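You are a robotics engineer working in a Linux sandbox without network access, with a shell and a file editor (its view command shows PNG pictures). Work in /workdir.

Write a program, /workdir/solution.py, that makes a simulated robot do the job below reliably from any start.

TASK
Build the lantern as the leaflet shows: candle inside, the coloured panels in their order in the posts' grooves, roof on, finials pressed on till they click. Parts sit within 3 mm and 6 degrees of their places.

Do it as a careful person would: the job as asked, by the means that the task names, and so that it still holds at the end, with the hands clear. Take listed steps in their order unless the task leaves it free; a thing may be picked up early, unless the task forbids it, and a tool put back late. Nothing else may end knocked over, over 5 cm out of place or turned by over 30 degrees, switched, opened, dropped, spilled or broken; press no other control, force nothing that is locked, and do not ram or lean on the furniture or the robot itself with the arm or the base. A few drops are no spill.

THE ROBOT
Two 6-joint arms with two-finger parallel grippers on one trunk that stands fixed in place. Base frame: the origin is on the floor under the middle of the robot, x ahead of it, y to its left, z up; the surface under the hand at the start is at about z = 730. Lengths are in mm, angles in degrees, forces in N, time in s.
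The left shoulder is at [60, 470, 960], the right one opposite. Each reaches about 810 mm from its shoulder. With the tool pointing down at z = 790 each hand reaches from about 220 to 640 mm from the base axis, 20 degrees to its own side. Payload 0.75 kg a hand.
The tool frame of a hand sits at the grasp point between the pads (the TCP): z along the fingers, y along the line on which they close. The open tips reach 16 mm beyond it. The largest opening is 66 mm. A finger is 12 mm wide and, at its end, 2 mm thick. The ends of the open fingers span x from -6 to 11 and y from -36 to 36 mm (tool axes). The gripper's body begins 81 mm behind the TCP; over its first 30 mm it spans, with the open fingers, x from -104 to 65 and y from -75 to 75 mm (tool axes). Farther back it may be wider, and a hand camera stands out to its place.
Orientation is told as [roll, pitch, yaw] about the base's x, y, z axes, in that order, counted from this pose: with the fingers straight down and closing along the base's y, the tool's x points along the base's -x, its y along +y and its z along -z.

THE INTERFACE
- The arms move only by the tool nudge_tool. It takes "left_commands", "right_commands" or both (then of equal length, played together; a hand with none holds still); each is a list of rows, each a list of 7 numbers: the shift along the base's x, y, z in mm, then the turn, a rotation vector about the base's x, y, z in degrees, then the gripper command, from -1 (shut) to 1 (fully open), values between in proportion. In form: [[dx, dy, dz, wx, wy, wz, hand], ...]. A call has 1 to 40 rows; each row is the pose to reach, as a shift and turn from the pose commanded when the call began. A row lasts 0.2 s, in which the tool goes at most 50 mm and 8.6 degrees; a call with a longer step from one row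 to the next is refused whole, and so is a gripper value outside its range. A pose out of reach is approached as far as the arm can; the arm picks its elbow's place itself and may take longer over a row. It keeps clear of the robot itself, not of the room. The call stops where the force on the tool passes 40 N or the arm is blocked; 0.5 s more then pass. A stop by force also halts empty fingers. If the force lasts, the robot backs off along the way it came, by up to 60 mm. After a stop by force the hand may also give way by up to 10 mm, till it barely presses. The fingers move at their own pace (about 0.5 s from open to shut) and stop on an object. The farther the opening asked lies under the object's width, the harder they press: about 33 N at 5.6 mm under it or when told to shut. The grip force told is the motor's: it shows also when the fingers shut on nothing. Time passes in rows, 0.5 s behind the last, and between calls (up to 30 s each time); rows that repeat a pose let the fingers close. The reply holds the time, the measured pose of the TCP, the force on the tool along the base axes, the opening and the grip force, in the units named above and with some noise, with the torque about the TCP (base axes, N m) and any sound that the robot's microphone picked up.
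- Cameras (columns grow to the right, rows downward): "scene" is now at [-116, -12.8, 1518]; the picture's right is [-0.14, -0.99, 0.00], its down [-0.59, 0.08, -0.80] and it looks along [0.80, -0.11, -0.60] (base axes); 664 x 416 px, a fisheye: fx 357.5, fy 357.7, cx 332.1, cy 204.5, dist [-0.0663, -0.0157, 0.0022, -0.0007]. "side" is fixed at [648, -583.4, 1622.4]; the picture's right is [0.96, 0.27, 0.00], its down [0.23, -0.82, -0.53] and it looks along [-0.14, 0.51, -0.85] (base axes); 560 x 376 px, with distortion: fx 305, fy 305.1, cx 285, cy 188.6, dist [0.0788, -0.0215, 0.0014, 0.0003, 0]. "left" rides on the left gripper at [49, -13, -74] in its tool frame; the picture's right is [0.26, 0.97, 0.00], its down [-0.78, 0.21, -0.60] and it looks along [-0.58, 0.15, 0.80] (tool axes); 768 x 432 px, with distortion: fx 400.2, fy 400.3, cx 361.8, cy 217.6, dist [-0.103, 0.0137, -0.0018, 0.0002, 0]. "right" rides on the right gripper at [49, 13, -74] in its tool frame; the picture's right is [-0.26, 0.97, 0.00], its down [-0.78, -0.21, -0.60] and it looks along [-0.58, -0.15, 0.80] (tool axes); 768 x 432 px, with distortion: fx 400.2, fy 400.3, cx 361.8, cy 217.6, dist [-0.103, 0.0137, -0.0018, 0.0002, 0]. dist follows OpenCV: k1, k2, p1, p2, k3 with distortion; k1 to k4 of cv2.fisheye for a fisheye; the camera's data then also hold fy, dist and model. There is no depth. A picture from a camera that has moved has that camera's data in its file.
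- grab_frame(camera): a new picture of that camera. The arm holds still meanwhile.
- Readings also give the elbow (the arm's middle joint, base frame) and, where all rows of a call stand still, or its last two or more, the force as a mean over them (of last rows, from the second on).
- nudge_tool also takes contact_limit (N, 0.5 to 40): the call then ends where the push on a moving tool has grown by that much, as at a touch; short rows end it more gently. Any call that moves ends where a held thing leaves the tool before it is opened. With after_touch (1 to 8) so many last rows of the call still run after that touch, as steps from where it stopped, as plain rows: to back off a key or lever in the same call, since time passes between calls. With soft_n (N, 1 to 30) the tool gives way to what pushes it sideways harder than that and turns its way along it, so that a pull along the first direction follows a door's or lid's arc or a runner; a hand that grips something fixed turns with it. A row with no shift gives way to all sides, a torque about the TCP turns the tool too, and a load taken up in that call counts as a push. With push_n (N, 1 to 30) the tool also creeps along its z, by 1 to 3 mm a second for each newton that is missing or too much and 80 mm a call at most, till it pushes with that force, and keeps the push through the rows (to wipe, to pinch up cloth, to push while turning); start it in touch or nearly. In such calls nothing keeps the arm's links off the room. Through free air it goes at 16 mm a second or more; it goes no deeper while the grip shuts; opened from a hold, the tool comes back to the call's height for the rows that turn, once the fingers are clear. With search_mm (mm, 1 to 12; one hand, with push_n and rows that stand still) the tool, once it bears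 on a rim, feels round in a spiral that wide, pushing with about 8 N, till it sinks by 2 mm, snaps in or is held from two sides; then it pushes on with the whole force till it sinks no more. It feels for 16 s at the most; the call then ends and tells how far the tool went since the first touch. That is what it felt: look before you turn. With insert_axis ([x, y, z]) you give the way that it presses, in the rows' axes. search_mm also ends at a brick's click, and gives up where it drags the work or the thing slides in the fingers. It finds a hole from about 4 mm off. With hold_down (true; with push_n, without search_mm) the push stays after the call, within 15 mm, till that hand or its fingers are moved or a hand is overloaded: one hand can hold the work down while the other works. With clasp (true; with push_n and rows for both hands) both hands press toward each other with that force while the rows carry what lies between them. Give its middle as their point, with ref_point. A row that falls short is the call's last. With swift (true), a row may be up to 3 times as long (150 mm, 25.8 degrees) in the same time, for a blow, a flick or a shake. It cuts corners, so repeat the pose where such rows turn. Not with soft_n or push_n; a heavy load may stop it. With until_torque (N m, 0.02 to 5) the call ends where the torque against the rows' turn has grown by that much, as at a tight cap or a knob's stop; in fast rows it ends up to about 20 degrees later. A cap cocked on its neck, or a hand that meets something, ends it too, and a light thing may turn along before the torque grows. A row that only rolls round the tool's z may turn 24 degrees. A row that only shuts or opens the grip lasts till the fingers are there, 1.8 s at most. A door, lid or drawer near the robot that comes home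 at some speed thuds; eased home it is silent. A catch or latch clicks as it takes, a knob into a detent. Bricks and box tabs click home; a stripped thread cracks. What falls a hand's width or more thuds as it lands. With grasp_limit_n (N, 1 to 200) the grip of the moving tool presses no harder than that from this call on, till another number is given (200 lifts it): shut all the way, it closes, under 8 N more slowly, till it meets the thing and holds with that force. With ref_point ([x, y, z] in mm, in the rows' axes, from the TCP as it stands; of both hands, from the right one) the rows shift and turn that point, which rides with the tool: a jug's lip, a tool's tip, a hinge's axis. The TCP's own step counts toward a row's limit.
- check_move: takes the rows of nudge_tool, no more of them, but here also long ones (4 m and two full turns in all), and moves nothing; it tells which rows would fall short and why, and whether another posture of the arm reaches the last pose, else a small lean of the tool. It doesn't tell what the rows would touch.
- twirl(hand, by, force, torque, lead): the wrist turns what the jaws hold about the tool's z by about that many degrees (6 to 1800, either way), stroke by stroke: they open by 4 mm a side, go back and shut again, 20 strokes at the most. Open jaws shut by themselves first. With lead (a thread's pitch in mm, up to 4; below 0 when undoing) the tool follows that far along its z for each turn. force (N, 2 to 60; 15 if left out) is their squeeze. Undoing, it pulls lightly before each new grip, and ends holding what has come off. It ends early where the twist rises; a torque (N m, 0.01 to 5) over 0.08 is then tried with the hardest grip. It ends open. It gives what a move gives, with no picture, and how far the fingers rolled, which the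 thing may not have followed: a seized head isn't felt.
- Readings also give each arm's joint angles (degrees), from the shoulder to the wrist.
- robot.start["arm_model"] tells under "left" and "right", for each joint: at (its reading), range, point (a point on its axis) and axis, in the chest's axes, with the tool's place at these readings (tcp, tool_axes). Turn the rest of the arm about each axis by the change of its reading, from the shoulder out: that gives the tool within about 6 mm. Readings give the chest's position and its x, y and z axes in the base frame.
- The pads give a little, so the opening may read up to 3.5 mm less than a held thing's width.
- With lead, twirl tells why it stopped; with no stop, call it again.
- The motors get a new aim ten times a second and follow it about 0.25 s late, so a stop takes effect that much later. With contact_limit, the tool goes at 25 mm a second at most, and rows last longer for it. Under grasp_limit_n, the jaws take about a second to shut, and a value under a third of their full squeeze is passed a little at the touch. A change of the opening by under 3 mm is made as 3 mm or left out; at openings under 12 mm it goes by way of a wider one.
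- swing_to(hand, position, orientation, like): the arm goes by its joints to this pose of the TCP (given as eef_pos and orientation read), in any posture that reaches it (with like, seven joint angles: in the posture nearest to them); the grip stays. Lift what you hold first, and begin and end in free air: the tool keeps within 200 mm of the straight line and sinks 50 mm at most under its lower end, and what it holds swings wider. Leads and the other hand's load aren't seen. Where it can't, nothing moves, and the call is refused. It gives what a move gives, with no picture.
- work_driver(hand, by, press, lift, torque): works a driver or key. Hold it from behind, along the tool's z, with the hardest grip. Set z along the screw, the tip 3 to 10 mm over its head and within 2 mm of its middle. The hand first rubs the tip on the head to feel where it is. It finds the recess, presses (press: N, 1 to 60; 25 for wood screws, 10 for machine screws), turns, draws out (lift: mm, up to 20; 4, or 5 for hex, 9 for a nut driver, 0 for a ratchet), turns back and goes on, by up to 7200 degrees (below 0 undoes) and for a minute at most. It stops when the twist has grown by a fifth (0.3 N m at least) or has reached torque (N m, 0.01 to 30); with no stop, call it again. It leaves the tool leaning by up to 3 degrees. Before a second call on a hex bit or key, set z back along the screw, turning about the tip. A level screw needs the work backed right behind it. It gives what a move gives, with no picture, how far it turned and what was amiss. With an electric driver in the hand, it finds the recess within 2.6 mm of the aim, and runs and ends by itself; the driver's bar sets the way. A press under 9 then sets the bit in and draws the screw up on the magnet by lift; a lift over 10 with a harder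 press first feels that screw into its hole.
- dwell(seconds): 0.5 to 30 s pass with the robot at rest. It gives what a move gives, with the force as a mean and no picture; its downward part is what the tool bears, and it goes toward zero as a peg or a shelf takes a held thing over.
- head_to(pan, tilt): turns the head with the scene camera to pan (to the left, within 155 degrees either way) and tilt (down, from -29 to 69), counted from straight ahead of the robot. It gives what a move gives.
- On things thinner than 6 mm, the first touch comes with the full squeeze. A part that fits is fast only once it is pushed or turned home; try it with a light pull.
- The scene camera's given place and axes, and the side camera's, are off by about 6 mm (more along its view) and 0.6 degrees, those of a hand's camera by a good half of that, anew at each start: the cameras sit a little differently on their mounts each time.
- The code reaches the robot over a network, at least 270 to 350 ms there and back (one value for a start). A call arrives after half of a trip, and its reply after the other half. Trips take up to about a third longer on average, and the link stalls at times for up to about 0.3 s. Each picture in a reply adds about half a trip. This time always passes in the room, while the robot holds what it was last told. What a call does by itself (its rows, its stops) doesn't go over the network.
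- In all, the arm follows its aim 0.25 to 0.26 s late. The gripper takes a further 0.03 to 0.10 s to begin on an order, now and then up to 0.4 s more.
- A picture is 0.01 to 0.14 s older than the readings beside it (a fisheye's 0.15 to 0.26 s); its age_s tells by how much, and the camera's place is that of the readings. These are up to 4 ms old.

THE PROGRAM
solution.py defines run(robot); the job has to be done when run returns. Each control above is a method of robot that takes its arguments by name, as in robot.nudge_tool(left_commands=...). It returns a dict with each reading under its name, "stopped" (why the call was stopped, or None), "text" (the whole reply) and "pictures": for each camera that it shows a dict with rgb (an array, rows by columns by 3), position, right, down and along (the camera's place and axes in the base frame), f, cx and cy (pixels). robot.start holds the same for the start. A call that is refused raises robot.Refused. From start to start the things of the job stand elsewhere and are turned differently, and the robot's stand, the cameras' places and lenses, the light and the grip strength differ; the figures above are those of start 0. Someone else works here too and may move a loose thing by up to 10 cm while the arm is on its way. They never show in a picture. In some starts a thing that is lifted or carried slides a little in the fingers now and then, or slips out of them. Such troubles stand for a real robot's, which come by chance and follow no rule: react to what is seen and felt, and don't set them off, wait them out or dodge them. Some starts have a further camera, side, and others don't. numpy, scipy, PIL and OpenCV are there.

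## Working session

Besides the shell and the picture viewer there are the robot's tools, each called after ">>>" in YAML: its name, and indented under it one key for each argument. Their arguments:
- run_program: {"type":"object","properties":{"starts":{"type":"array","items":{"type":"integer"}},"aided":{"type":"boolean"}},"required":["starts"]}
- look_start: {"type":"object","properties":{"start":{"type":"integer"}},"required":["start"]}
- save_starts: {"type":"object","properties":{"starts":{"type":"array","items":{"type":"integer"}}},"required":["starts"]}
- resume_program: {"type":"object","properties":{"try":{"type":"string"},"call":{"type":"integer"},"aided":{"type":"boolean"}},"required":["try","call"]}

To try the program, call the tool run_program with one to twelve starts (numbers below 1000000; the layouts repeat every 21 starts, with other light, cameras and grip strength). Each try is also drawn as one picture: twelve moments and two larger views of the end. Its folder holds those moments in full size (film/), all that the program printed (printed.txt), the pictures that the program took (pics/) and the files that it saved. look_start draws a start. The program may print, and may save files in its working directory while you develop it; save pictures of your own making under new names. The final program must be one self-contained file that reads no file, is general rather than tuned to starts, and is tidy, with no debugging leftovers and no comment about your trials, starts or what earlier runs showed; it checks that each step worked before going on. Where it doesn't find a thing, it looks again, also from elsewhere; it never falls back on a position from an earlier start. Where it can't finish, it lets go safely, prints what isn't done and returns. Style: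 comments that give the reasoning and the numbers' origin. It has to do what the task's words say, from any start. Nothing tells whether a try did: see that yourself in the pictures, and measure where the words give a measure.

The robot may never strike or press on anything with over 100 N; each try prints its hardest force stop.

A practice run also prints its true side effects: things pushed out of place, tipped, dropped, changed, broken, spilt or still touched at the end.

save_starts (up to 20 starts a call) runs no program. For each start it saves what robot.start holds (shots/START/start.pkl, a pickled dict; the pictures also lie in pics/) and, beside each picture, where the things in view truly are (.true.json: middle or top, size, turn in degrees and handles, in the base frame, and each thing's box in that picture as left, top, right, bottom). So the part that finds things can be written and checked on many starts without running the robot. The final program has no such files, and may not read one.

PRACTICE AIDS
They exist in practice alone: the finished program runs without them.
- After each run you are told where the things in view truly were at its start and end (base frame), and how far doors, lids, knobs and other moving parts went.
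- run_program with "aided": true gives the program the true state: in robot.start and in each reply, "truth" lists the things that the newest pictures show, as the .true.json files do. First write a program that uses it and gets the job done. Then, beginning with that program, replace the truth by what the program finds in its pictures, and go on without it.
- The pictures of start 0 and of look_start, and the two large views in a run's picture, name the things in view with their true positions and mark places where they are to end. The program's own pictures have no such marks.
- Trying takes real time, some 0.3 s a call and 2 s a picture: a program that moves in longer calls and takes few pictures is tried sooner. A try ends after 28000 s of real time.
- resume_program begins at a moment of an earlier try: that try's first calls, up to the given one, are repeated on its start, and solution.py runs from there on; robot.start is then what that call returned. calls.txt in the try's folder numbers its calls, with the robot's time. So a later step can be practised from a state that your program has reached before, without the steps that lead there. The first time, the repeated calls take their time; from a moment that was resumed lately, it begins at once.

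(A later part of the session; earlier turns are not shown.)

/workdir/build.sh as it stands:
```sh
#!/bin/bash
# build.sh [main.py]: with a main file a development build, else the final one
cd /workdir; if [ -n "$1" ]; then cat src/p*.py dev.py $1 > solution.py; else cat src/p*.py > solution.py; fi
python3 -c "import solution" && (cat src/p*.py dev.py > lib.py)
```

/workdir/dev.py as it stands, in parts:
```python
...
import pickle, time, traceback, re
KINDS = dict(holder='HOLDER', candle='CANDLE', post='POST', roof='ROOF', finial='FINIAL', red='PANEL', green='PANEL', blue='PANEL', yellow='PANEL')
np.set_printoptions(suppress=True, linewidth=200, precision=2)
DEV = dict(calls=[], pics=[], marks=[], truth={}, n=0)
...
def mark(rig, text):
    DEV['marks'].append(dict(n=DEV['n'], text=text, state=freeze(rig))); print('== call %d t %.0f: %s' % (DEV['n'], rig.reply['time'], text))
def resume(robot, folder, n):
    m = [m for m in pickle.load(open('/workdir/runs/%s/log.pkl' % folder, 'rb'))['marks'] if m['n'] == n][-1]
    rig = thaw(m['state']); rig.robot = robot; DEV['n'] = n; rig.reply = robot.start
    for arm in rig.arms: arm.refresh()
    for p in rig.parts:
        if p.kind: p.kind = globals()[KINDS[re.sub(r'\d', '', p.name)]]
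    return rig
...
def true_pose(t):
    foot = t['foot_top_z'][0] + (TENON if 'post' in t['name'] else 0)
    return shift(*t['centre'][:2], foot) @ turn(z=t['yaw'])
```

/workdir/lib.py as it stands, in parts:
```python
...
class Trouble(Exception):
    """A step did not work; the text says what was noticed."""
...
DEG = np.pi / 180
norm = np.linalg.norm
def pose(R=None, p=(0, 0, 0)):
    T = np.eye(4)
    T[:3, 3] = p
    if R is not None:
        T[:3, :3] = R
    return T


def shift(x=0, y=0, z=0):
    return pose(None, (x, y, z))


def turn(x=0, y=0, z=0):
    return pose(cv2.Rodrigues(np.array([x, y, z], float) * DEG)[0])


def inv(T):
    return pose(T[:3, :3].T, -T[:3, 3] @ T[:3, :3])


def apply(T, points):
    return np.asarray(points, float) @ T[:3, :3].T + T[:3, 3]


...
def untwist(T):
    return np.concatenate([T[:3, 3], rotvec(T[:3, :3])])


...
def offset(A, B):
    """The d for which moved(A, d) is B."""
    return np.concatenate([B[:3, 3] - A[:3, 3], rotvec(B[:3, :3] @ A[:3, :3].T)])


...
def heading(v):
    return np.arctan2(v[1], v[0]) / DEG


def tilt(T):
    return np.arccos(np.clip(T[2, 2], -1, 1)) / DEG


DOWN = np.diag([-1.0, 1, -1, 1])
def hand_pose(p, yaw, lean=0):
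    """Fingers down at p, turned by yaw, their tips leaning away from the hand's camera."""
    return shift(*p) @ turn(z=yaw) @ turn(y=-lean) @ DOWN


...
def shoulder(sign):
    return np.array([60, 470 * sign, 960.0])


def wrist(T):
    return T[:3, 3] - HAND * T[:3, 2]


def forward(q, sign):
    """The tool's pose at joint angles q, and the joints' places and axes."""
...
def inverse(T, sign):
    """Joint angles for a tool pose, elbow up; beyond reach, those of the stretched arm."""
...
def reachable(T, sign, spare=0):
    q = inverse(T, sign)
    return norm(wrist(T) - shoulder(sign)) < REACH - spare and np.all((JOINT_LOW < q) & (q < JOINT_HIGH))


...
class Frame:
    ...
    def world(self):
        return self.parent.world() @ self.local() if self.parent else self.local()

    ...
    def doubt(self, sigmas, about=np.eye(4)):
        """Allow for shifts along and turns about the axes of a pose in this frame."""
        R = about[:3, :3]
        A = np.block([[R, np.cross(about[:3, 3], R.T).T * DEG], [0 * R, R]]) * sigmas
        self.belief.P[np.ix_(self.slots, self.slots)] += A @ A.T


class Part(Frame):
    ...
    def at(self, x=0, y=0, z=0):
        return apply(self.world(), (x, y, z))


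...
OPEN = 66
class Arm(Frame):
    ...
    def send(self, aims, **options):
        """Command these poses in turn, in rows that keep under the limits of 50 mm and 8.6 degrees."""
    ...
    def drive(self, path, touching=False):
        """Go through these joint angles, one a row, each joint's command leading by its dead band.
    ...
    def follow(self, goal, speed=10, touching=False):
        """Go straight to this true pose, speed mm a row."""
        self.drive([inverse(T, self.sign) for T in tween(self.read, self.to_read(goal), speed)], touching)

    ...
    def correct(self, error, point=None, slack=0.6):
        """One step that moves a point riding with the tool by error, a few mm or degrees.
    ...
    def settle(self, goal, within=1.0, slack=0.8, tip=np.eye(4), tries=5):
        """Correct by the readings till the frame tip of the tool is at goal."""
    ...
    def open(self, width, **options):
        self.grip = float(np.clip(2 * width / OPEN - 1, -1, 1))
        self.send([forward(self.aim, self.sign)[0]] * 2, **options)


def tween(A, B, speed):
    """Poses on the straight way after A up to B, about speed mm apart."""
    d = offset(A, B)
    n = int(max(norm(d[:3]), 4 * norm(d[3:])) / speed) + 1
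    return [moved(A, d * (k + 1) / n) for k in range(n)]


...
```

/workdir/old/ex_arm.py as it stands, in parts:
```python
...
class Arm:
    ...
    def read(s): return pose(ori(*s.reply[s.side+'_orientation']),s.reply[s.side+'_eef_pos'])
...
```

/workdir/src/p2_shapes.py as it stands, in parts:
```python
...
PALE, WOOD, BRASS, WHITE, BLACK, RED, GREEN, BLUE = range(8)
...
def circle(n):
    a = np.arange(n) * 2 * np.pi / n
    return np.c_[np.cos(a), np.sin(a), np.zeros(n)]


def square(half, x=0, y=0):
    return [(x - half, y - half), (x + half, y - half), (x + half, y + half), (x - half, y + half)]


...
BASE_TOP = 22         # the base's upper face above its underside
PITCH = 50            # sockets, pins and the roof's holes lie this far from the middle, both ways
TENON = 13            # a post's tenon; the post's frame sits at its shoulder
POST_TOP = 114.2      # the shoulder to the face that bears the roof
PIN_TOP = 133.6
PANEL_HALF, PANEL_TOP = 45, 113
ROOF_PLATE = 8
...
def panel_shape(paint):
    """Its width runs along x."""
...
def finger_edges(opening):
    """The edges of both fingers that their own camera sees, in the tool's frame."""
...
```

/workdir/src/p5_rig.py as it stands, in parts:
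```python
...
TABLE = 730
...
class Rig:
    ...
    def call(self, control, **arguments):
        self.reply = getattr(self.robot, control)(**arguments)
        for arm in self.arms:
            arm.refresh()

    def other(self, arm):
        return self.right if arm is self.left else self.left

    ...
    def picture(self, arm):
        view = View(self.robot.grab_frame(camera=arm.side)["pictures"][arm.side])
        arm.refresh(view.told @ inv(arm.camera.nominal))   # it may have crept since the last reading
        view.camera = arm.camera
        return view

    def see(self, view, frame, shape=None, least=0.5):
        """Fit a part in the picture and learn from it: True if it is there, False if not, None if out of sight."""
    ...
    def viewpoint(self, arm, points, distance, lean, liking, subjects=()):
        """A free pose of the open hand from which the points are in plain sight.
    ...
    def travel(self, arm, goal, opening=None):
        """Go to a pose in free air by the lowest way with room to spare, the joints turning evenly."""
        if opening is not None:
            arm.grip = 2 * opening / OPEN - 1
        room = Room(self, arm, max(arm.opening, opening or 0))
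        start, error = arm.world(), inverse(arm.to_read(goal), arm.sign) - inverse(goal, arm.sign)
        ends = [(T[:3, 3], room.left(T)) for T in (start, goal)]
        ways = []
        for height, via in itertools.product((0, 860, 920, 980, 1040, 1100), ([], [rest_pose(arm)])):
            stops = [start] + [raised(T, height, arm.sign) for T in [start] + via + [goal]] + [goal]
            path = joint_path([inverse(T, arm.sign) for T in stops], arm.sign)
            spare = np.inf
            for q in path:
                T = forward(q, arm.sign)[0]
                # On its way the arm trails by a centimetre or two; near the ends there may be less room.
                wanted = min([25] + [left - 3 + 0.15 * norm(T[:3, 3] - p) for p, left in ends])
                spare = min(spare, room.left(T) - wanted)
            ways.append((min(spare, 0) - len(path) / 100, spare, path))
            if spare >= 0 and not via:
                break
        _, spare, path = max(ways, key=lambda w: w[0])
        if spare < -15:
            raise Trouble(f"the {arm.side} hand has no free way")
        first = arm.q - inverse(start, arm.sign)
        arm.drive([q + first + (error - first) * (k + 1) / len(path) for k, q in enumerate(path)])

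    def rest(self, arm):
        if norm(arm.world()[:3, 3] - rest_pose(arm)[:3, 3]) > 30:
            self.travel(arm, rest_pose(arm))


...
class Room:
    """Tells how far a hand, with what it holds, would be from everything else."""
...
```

```bash
cd /workdir && cat > src/p6_skills.py <<'E'
# ---------------------------------------------------------------------------
# Taking a part and setting it in
# ---------------------------------------------------------------------------

PADS = shift(2, 0, 10)   # the fingers' faces part toward their roots, so they grip 7 mm from their ends
STANDOFF = 45            # a grasp begins, and a release ends, this far back along the fingers
ROUND, SQUARE, FLAT = range(0, 360, 15), range(0, 360, 90), (0, 180)


class Kind:
    """How a kind of part is handled.

    width: between the pads. spots: where the pads may lie, the best first. yaws: the hand's turns there.
    feet: the points that go in first. entry: how high above its seat they meet their guides.
    slack: their play there, to each side. clear: how high the part must be to pass everything."""

    def __init__(self, width, spots, yaws, feet=((0, 0, 0),), entry=0, slack=0, clear=0):
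        self.width, self.spots, self.yaws, self.feet = width, spots, yaws, np.array(feet, float)
        self.entry, self.slack, self.clear = entry, slack, max(entry, clear)
        self.opening = min(width + 22, OPEN)


# The base is pinched between its middle hole and one side.
BASE = Kind(53, [(0, y, 20) for y in (-40.4, 40.4)] + [(x, 0, 20) for x in (-40.4, 40.4)], SQUARE)
HOLDER = Kind(48, [(0, 0, 26.5)], ROUND, entry=14.2, slack=2)
CANDLE = Kind(38, [(0, 0, 17)], ROUND, entry=7.4, slack=1.2)   # it has 2.3 mm, but is to stand in the middle
POST = Kind(18, [(0, 0, z) for z in (80, 95, 65, 50)], SQUARE, [(0, 0, -TENON)], TENON, 0.7)
PANEL = Kind(4, [(0, 0, 97), (0, 0, 105)], FLAT, [(-PANEL_HALF, 0, 0), (PANEL_HALF, 0, 0)], POST_TOP, 1, PIN_TOP)
ROOF = Kind(22, [(0, 0, 54.5)], ROUND, [(x, y, 0) for x, y in square(PITCH)], PIN_TOP - POST_TOP, 2.5)
FINIAL = Kind(17, [(0, 0, 13)], ROUND, entry=PIN_TOP - POST_TOP - ROOF_PLATE, slack=1.6)


class Seat:
    """Where a part belongs: place() tells it from the guides' latest poses.

    turns are those about the part's axis that leave it the same."""

    def __init__(self, place, turns, guides):
        self.place, self.turns, self.guides = place, turns, guides


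def strain(T, sign):
    """How awkward a pose is: near the end of reach, with the wrist nearly straight or much twisted."""
    q = inverse(T, sign)
    return (max(0, norm(wrist(T) - shoulder(sign)) - 560) / 30 + max(0, 35 - q[4]) / 15
            + (q[3] / 90) ** 2 + (q[5] / 150) ** 2)


def crowding(room, T):
    """A cost for lack of room round the hand at T and on its way there."""
    left = min(room.left(T @ shift(z=-back), floor=TABLE) for back in (0, STANDOFF / 2, STANDOFF))
    return np.inf if left < 1.5 else max(0, 15 - left) / 10


def plan_grasp(rig, part, seat):
    """The cost, the arm, the hand's pose on the part and the part's turn in its seat that suit both ends best."""
    kind, source, place, options = part.kind, part.world(), seat.place(), []
    for (rank, spot), yaw, lean in itertools.product(enumerate(kind.spots), kind.yaws, range(0, 61, 5)):
        grasp = hand_pose(spot, yaw, lean) @ inv(PADS)
        take = source @ grasp
        # The pads must close level, and toward the part's axis.
        if abs(take[2, 1]) < 0.2 and abs(grasp[:2, 1] @ (-spot[1], spot[0])) < 1:
            options += [(lean / 25 + rank / 8 + strain(take, arm.sign), arm, grasp) for arm in rig.arms
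                        if reachable(take, arm.sign) and reachable(shift(z=20) @ take, arm.sign)]
    rooms = {arm: Room(rig, arm, kind.opening, [part], hands=False) for arm in rig.arms}
    best = np.inf, None, None, None
    for cost, arm, grasp in sorted(options, key=lambda o: o[0]):
        if cost > best[0]:
            break
        cost += crowding(rooms[arm], source @ grasp)
        for spin in seat.turns if cost < best[0] else ():
            put = place @ turn(z=spin) @ grasp
            total = cost + strain(shift(z=kind.clear) @ put, arm.sign)
            if total < best[0] and all(reachable(shift(z=up) @ put, arm.sign) for up in (0, kind.clear + 15)):
                total += crowding(rooms[arm], put)
                if total < best[0]:
                    best = total, arm, grasp, spin
    return best


def grip(rig, arm, part, grasp):
    """Shut the fingers on the part, with the hand at grasp on it."""
    rig.travel(arm, part.world() @ grasp @ shift(z=-STANDOFF), part.kind.opening)
    part.doubt((1.5, 1.5, 0.3, 0.3, 0.3, 0.5))
    if rig.look(arm, part) == [False]:
        raise Trouble(f"the {part.name} is no longer where it was")
    for back, within in (STANDOFF - 10, 2), (12, 1.5), (0, 0.9):
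        goal = part.world() @ grasp @ shift(z=-back)
        arm.follow(goal, 8)
        arm.settle(goal, within)
    local = inv(arm.world()) @ part.world()
    arm.open(0)
    # The pads turn the part's faces onto theirs and centre it.
    local = PADS @ turn(*np.cross((local @ grasp)[:3, 1], (0, 1, 0)) / DEG) @ inv(PADS) @ local
    local = shift(y=-(local @ grasp @ PADS)[1, 3]) @ local
    part.put(arm, local, (1.5, 0.5, 1.5, 1, 1.5, 0.5), inv(local) @ PADS)
    check_grip(arm, part)


def check_grip(arm, part):
    if not part.kind.width - 3.7 < arm.opening < part.kind.width + 4:
        raise Trouble(f"the {part.name} is not in the fingers (they are {arm.opening} mm apart)")


def let_go(arm, part, parent):
    arm.follow(arm.world(), touching=True)   # takes the load off, so that the hand doesn't jump
    part.put(parent, inv(parent.world()) @ part.world() if parent else part.world(), (1, 1, 1.5, 1.5, 1.5, 1.5))
    arm.open(part.kind.opening - 4)
    arm.follow(arm.world() @ shift(z=-STANDOFF), 6, touching=True)


class Fitting:
    """One hand sets the part that it holds into its seat, while the other one watches."""

    def __init__(self, rig, arm, part, seat, spin):
        self.rig, self.arm, self.part, self.seat, self.spin = rig, arm, part, seat, spin
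        self.kind, self.observer, self.watched_from = part.kind, rig.other(arm), None
        # A turn is worth mending when it takes up half of the feet's play.
        self.angle = min(1.2, 0.45 * self.kind.slack / (norm(self.kind.feet[0, :2]) + 1) / DEG)

    def goal(self, up=0):
        return shift(z=up) @ self.seat.place() @ turn(z=self.spin)

    def tool(self, up):
        return self.goal(up) @ inv(self.part.local())

    def feet(self):
        """How far each foot is from its place in the seat."""
        return apply(self.part.world(), self.kind.feet) - apply(self.goal(), self.kind.feet)

    def height(self):
        return self.feet()[:, 2].max()

    def aside(self):
        return norm(self.feet()[:, :2], axis=1).max()

    def report(self, text):
        print('  ', text, 'off', offset(self.goal(), self.part.world()).round(2), 'h %.1f a %.1f' % (self.height(), self.aside()), 'F', self.arm.force, 'call', DEV['n'])

    def watch(self):
        """Bring the free hand to a place on its own side, across its last line of sight."""
        sign, last = self.observer.sign, self.watched_from

        def liking(yaw):
            wish = abs(yaw + 50 * sign) / 60 if last is None else 3 * abs(np.cos((yaw - last) * DEG))
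            return wish + max(0, abs(yaw + 85 * sign) - 55) / 5

        marks = apply(self.goal(self.kind.entry + 3), self.kind.feet)
        T = self.rig.viewpoint(self.observer, marks, 230, 25, liking, [self.part, *self.seat.guides[:1]])
        self.rig.travel(self.observer, T, OPEN)
        self.watched_from = heading(-T[:3, 0])

    def look(self, touched=False):
        """Measure the part against its guides. It may have slid along the pads or turned on them."""
        rig, part, pads = self.rig, self.part, inv(self.part.local()) @ PADS
        check_grip(self.arm, part)
        part.doubt(np.array((0.5, 0.1, 0.5, 0.3, 0.5, 0.1)) * (3 if touched else 1), pads)
        if touched:
            self.seat.guides[0].doubt((1, 1, 0, 0, 0, 0.7))
            for guide in self.seat.guides[1:]:
                guide.doubt((0.3, 0.3, 0.1, 0.7, 0.7, 0.5))
        view = rig.picture(self.observer)
        for guide in self.seat.guides:
            rig.see(view, guide)
        if not rig.see(view, part):
            part.doubt((5, 0.5, 5, 2, 6, 1), pads)
            if not rig.see(view, part):
                raise Trouble(f"the {part.name} is not seen in the fingers")
        if self.kind is not PANEL:   # a hand sees its panel only edge on
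            rig.look(self.arm, *self.seat.guides, part)

    def steer(self, down):
        """One step onto the line above the seat, and down by so much."""
        error = offset(self.part.world(), self.goal())
        error[2] = -down
        self.arm.correct(error, (self.arm.read @ self.part.local())[:3, 3], self.angle)

    def hover(self):
        """Come to 4 mm above the guides, always from above, so that the joints' friction is known."""
        arm, kind, tip = self.arm, self.kind, self.part.local
        arm.follow(self.tool(kind.clear + 10), 5)
        arm.settle(self.goal(kind.clear + 10), 1.5, tip=tip())
        if kind.clear > kind.entry:
            self.look()
            arm.settle(self.goal(kind.clear + 6), 1, tip=tip())
        arm.follow(self.tool(kind.entry + 4), 3)
        self.report('hover')
        self.look()
        self.report('seen')

    def peck(self):
        """Aim, and go down till the feet are in or the hand leans on them with a few newtons."""
        kind = self.kind
        for _ in range(10):
            if self.aside() < 0.55 * kind.slack and self.height() < kind.entry + 3.5:
                break
            self.steer(np.clip(self.height() - kind.entry - 2.5, -1, 1.5))
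            self.report('aim')
        unspent = 0
        while unspent < 4 and self.height() > kind.entry - 4:
            before = self.height()
            self.steer(3)
            unspent += 3 - min(before - self.height(), 3)
            self.report('push')

    def rub(self):
        """Spirals on the rim, each centred anew, since the soft wrist lets the tenon drift."""
        arm = self.arm
        for radius in 2, 3, 3, 4:
            if self.height() < self.kind.entry - 2.5:
                break
            centre = shift(*-self.feet()[0, :2], -0.5) @ forward(arm.aim, arm.sign)[0]
            arm.send([shift(*radius * (1 - k / 20) * circle(8)[k % 8]) @ centre for k in range(21)])
            self.report('rub')

    def enter(self):
        kind = self.kind
        self.rig.travel(self.arm, self.tool(kind.clear + 20))
        self.watch()
        self.look()
        for attempt in range(8):
            self.hover()
            if attempt % 2 == 0 and kind.slack <= 1:
                self.watch()
                self.look()
                self.report('second')
            mark(self.rig, 'above ' + self.part.name)
            self.peck()
            if kind is POST:
                self.rub()
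            self.look(touched=True)
            self.report('entered?')
            if self.height() < kind.entry - 2 and self.aside() < 4:
                return
            self.arm.follow(shift(z=10) @ self.arm.world(), 3, touching=True)
            self.look(touched=True)
        raise Trouble(f"the {self.part.name} did not go in")

    def lower(self):
        stride = 10
        while self.height() > 14:
            before = self.height()
            self.arm.follow(self.tool(max(before - stride, 8)), 3, touching=True)
            self.look(touched=True)
            self.report('down')
            if before - self.height() < 2:
                raise Trouble(f"the {self.part.name} sticks")
            stride = min(2 * stride, 35)
        self.arm.follow(shift(z=-self.height() - 2.5) @ self.arm.world(), 2, touching=True)
        self.report('seat')

    def press(self):
        for k in range(14):
            self.steer(3)
            self.report('press')
            if 'click' in self.rig.reply['text']:
                print(self.rig.reply['text'], self.rig.reply.keys())
                break
            if self.arm.force[2] > 30: break
        self.look(touched=True)
        self.report('pressed')
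E
python3 - <<'E'
s=open('/workdir/src/p5_rig.py').read()
s=s.replace("""        if opening is not None:
            arm.grip = 2 * opening / OPEN - 1
        room = Room(self, arm, max(arm.opening, opening or 0))
""","""        if opening and opening < arm.opening - 3:
            arm.open(opening)
        room = Room(self, arm, arm.opening)
""")
s=s.replace("""        arm.drive([q + first + (error - first) * (k + 1) / len(path) for k, q in enumerate(path)])
""","""        arm.drive([q + first + (error - first) * (k + 1) / len(path) for k, q in enumerate(path)])
        if opening and opening > arm.opening + 3:
            arm.open(opening)
""")
open('/workdir/src/p5_rig.py','w').write(s)
E
cat > x2.py <<'E'
from scipy.optimize import linear_sum_assignment
def setup(robot):
    rig = Rig(robot); S = {'lantern base': (BASE, base_shape), 'candle holder': (HOLDER, holder_shape), 'battery candle': (CANDLE, candle_shape), 'grooved post': (POST, post_shape), 'domed roof': (ROOF, roof_shape), 'brass finial': (FINIAL, finial_shape)}
    L, R = rig.arms
    for arm in rig.arms: rig.rest(arm)
    rig.call('head_to', pan=0, tilt=46); robot.grab_frame(camera='scene')
    for t in DEV['truth']:
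        kind, sh = (S[t['name']][0], S[t['name']][1]()) if t['name'] in S else (PANEL, panel_shape(dict(red=RED, green=GREEN, blue=BLUE, yellow=BRASS)[t['name'].split()[0]]))
        name = t['name'].split()[0 if kind is PANEL else -1]; name += str(sum(p.name.startswith(name) for p in rig.parts))
        p = Part(rig.belief, name, kind, sh); T = true_pose(t)
        if 'base' in t['name']: T = shift(*T[:3, 3]) @ turn(z=(t['yaw'] + 45) % 90 - 45)
        p.put(None, T, (3, 3, 1, 2, .3, 2) if kind is PANEL else (3, 3, 2, 4, 4, 2) if kind in (HOLDER, CANDLE) else (3, 3, 1, .3, .3, 2)); p.known = True; rig.parts.append(p)
    base = named(rig, 'base')[0]
    for k, yaw in enumerate((15, 45)):
        rig.travel(R, rig.viewpoint(R, base.at(z=22), 260 - 50 * k, 10, lambda y: abs(y - yaw) / 30, [base]), OPEN)
        v = rig.picture(R); rig.see(v, R, finger_edges(R.opening)); rig.see(v, base)
    z = base.at()[2]; goal = shift(315, -12, z)
    cost, arm, grasp, _ = plan_grasp(rig, base, Seat(lambda: goal, [0], []))
    print('  plan base', arm.side, cost, (grasp @ PADS)[:3, 3], tilt(grasp @ DOWN), heading(-grasp[:3, 0]))
    start = base.world(); grip(rig, arm, base, grasp); print('  opening', arm.opening)
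    mid = shift(x=315 - start[0, 3]) @ start
    for G in tween(start, mid, 50) + tween(mid, goal, 50):
        arm.follow(G @ inv(base.local()), 10); print('  drag', offset(base.world(), G).round(1), arm.force, arm.opening)
    let_go(arm, base, None); base.put(None, shift(*base.at()[:2], z) @ turn(z=heading(base.world()[:3, 0])), (4, 4, .5, .2, .2, 3))
    for arm in R, L:
        for k, yaw in enumerate((30, 80)):
            rig.travel(arm, rig.viewpoint(arm, base.at(z=22), 240 - 40 * k, 10 + 10 * k, lambda y: abs(y + arm.sign * yaw) / 30, [base]), OPEN)
            v = rig.picture(arm); arm is L and rig.see(v, arm, finger_edges(arm.opening)); rig.see(v, base)
        rig.rest(arm)
    return rig
def named(rig, k): return [p for p in rig.parts if p.name.startswith(k)]
CORNERS = [(1, 1), (1, -1), (-1, -1), (-1, 1)]
def fit_part(rig, parts, seats):
    base = named(rig, 'base')[0]; mark(rig, 'begin ' + parts[0].name); t = time.process_time()
    parts = [p for p in parts if not p.fitted]; seats = [s for s in seats if not any(p.fitted and p.kind is parts[0].kind and norm(p.at() - s.place()[:3, 3]) < 10 for p in rig.parts)]
    plans = [[plan_grasp(rig, p, s) for s in seats] for p in parts]; C = np.array([[min(p[0], 20) for p in row] for row in plans]); print(C)
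    i, j = min(zip(*linear_sum_assignment(C)), key=lambda ij: C[ij]); part, seat = parts[i], seats[j]; cost, arm, grasp, spin = plans[i][j]
    print('  plan', part.name, arm.side, 'cost %.1f' % cost, 'lean %.0f' % tilt(grasp @ DOWN), 'height', (grasp @ PADS)[2, 3].round(), 'yaws', round(heading(-(part.world() @ grasp)[:3, 0])), round(heading(-(seat.place() @ turn(z=spin) @ grasp)[:3, 0])), '%.1fs' % (time.process_time() - t))
    yaw = heading(-(part.world() @ grasp)[:3, 0]) - (60 * np.sign(heading(-(part.world() @ grasp)[:3, 0])) if part.kind is PANEL else 0)
    rig.travel(arm, rig.viewpoint(arm, part.at(z=part.kind.spots[0][2] * .8), 200, 15, lambda y: abs(y - yaw) / 30, [part]), OPEN)
    part.doubt((2, 2, 0, 0, 0, 0))
    try:
        if not rig.look(arm, part, *[p for p in rig.parts if p is not part and not p.fitted and norm(p.at() - part.at()) < 100])[0]: raise Trouble('no longer')
        grip(rig, arm, part, grasp)
    except Trouble as e:
        if 'no longer' not in str(e): raise
        rig.rest(arm); rig.robot.grab_frame(camera='scene')
        t = min([t for t in DEV['truth'] if part.name[:-1] in t['name']], key=lambda t: norm(t['centre'] - part.at())); print('MOVED', part.at(), t); part.put(None, true_pose(t), (3, 3, 2, 4, 4, 2)); return fit_part(rig, parts, seats)
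    print('  opening', arm.opening, rig.reply[arm.side + '_finger_force'])
    arm.follow(shift(z=20) @ arm.world(), 4); check_grip(arm, part)
    f = Fitting(rig, arm, part, seat, spin); f.enter(); f.lower(); mark(rig, 'seated ' + part.name)
    if part.kind is FINIAL: f.press()
    let_go(arm, part, base); part.fitted = True; base.doubt((1, 1, 0, 0, 0, .7)); rig.look(rig.other(arm), base, part)
    if part.kind is POST: part.put(base, inv(base.world()) @ shift(*part.at()[:2], seat.place()[2, 3]) @ turn(z=heading(part.world()[:3, 0])), (.5, .5, .2, .2, .2, 1.5))
    print('  RESULT', part.name, offset(seat.place() @ turn(z=spin), part.world()).round(2), untwist(part.local()).round(1))
    rig.rest(arm); rig.rest(rig.other(arm))
def post_at(rig, c): base = named(rig, 'base')[0]; return min(named(rig, 'post'), key=lambda p: norm(p.at() - base.at(50 * c[0], 50 * c[1], 22)))
def steps(rig):
    base, holder = named(rig, 'base')[0], named(rig, 'holder')[0]
    level = lambda p, yaw=None: shift(*p) @ pose(base.world()[:3, :3])
    yield lambda: fit_part(rig, [holder], [Seat(lambda: base.world() @ shift(z=BASE_TOP - HOLDER.entry), ROUND, [base])])
    yield lambda: fit_part(rig, named(rig, 'candle'), [Seat(lambda: level(holder.at(z=30.7 - CANDLE.entry)), ROUND, [base, holder])])
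    for _ in range(4):
        yield lambda: fit_part(rig, named(rig, 'post'), [Seat(lambda c=c, k=k: base.world() @ shift(50 * c[0], 50 * c[1], BASE_TOP) @ turn(z=180 - 90 * k), [0], [base]) for k, c in enumerate(CORNERS)])
    for colour, k in ('blue', 3), ('green', 0), ('yellow', 1), ('red', 2):
        a, b = post_at(rig, CORNERS[k]), post_at(rig, CORNERS[(k + 1) % 4])
        def place():
            p, q = a.at(0, 4, POST_TOP), b.at(4, 0, POST_TOP); return shift(*(p + q) / 2 - (0, 0, POST_TOP)) @ turn(z=heading(q - p))
        yield lambda: fit_part(rig, named(rig, colour), [Seat(place, FLAT, [base, a, b])])
    posts = [post_at(rig, c) for c in CORNERS]
    yield lambda: fit_part(rig, named(rig, 'roof'), [Seat(lambda: level(np.mean([p.at(z=POST_TOP) for p in posts], 0)), SQUARE, [base, *posts])])
    for p in posts:
        yield lambda: fit_part(rig, named(rig, 'finial'), [Seat(lambda: level(p.at(z=POST_TOP + ROOF_PLATE)), ROUND, [base, *named(rig, 'roof'), p])])
FROM = None; UPTO = 14
def main(robot):
    rig = resume(robot, *FROM[:2]) if FROM else setup(robot)
    for k, step in enumerate(steps(rig)):
        if FROM and k < FROM[2]: continue
        step()
        if k == UPTO: break
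E
sed -i "s/KINDS = dict(/KINDS = dict(base='BASE', /" dev.py; ./build.sh x2.py
```

```text
(no output)
```

>>> run_program:
  starts: [0]
  aided: true

```text
start 0: the program ran to its end; ended at 695 s after 401 calls; force stops 0; side effects: lantern panel2 is still touched; picture: runs/019_start0/film.png
truly, at the start (base frame, mm): lantern base middle [564.0, -75.0, 741.0], turned -90.0 degrees; candle holder middle [498.0, 263.0, 751.0], turned -90.0 degrees; battery candle middle [498.0, 193.0, 754.0], turned -90.0 degrees; grooved post middle [593.0, 253.0, 812.0], turned -90.0 degrees; red panel middle [558.0, -277.0, 792.0], turned -90.0 degrees; grooved post middle [593.0, 193.0, 812.0], turned 0.0 degrees; yellow panel middle [470.0, -277.0, 792.0], turned -90.0 degrees; grooved post middle [593.0, 133.0, 812.0], turned 0.0 degrees; green panel middle [602.0, -277.0, 792.0], turned -90.0 degrees; grooved post middle [593.0, 73.0, 812.0], turned -90.0 degrees; blue panel middle [514.0, -277.0, 792.0], turned -90.0 degrees; domed roof middle [538.0, -417.0, 766.0], turned -90.0 degrees; brass finial middle [473.0, 123.0, 751.0], turned -90.0 degrees; brass finial middle [473.0, 68.0, 751.0], turned -90.0 degrees; brass finial middle [525.0, 123.0, 751.0], turned -90.0 degrees; brass finial middle [525.0, 68.0, 751.0], turned -90.0 degrees
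truly, at the end (base frame, mm): lantern base middle [313.0, -10.0, 741.0], turned -89.0 degrees; candle holder middle [312.0, -9.0, 753.0], turned 180.0 degrees; battery candle middle [312.0, -8.0, 779.0], turned -14.0 degrees; grooved post middle [262.0, 43.0, 813.0], turned -89.0 degrees; red panel middle [553.0, -277.0, 792.0], turned -89.0 degrees; grooved post middle [362.0, -65.0, 813.0], turned 91.0 degrees; yellow panel middle [465.0, -278.0, 792.0], turned -89.0 degrees; grooved post middle [264.0, -60.0, 812.0], turned 0.0 degrees; green panel middle [360.0, -12.0, 822.0], turned -89.0 degrees; grooved post middle [362.0, 46.0, 813.0], turned -179.0 degrees; blue panel middle [311.0, 44.0, 808.0], turned -178.0 degrees; domed roof middle [536.0, -417.0, 766.0], turned -89.0 degrees; brass finial middle [471.0, 124.0, 751.0], turned -90.0 degrees; brass finial middle [471.0, 69.0, 751.0], turned -90.0 degrees; brass finial middle [523.0, 124.0, 751.0], turned -90.0 degrees; brass finial middle [523.0, 69.0, 751.0], turned -90.0 degrees
 pic 91 post1: True found 0.81 surprise 2.4 n 272 move [-0.2  0.   0.  -0.4 -1.7  0.1] [] 0.1s
   pic 91 green0: True found 0.78 surprise 1.3 n 280 move [-0.1  0.1 -0.   0.2  0.1 -0.5] [] 0.1s
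   down off [ 0.93  2.11 56.08  0.5  -0.4  -0.51] h 56.5 a 2.5 F [1.3 1.6 1.9] call 395
   pic 92 base0: True found 0.74 surprise 0.9 n 130 move [ 0.2 -0.6  0.2 -0.   0.  -0.2] [] 0.1s
   pic 92 post3: True found 0.70 surprise 1.3 n 180 move [ 0.4  0.3 -0.2  0.1 -0.8 -0.3] [] 0.1s
   pic 92 post1: True found 0.75 surprise 4.6 n 268 move [-0.4 -0.1  0.7  0.8 -2.  -0. ] [] 0.1s
   pic 92 green0: True found 0.83 surprise 0.6 n 255 move [-0.5  0.7 -0.2  0.2  0.2 -0. ] [] 0.1s
   down off [-1.5   3.39 26.39  0.59 -0.2   0.75] h 26.9 a 4.0 F [-0.7 -0.3  2. ] call 397
   pic 93 base0: True found 0.72 surprise 0.8 n 133 move [ 0.1 -0.6 -0.   0.   0.  -0.3] [] 0.2s
   pic 93 post3: True found 0.69 surprise 4.2 n 181 move [ 0.4  0.  -0.1  2.9  0.1  0.3] [] 0.1s
   pic 93 post1: True found 0.81 surprise 2.4 n 241 move [-0.2  0.1  0.2 -0.9 -1.1  0.1] [] 0.1s
   pic 93 green0: True found 0.85 surprise 0.6 n 247 move [-0.2 -0.5 -0.8 -0.3  0.1  0.1] [] 0.1s
   down off [-0.77  2.13 14.5   0.89 -0.04  1.77] h 15.2 a 3.0 F [1.4 3.5 4.2] call 399
   pic 94 base0: True found 0.71 surprise 0.4 n 136 move [-0.2 -0.2  0.  -0.   0.  -0.1] [] 0.2s
   pic 94 post3: True found 0.80 surprise 1.9 n 179 move [ 0.4  0.3  0.   1.4 -0.1  0.1] [] 0.1s
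   pic 94 post1: True found 0.81 surprise 1.0 n 245 move [-0.1 -0.  -0.1 -0.7 -0.3  0.1] [] 0.1s
   pic 94 green0: True found 0.84 surprise 0.5 n 245 move [-0.1  0.6  0.4  0.3  0.1 -0.1] [] 0.1s
   down off [ 0.69  1.5  13.79  0.68 -0.49  1.44] h 14.3 a 2.4 F [-2.7 -3.7  1.5] call 401
Traceback (most recent call last):
  File "solution.py", line 1232, in run
    try: main(Recorder(robot))
         ~~~~^^^^^^^^^^^^^^^^^
  File "solution.py", line 1316, in main
    step()
    ~~~~^^
  File "solution.py", line 1306, in <lambda>
    yield lambda: fit_part(rig, named(rig, colour), [Seat(place, FLAT, [base, a, b])])
                  ~~~~~~~~^^^^^^^^^^^^^^^^^^^^^^^^^^^^^^^^^^^^^^^^^^^^^^^^^^^^^^^^^^^^
  File "solution.py", line 1288, in fit_part
    f = Fitting(rig, arm, part, seat, spin); f.enter(); f.lower(); mark(rig, 'seated ' + part.name)
                                                        ~~~~~~~^^
  File "solution.py", line 1143, in lower
    raise Trouble(f"the {self.part.name} sticks")
<run_path>.Trouble: the green0 sticks
cpu 57 s, 95 pictures
```

```bash
cd /workdir; ls; wc -l src/*.py x2.py dev.py
```

```text
build.sh
dev.py
dev_vis.py
err.pkl
ex_lib.py
kin.py
left.pkl
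lib.py
meas.py
old
pics
q.py
runs
shots
show.py
solution.py
src
start0
tl.py
v
x1.py
x2.py
x3.py
  147 src/p1_geometry.py
  208 src/p2_shapes.py
  174 src/p3_vision.py
  212 src/p4_belief.py
  155 src/p5_rig.py
  261 src/p6_skills.py
   80 x2.py
   80 dev.py
 1317 total
```

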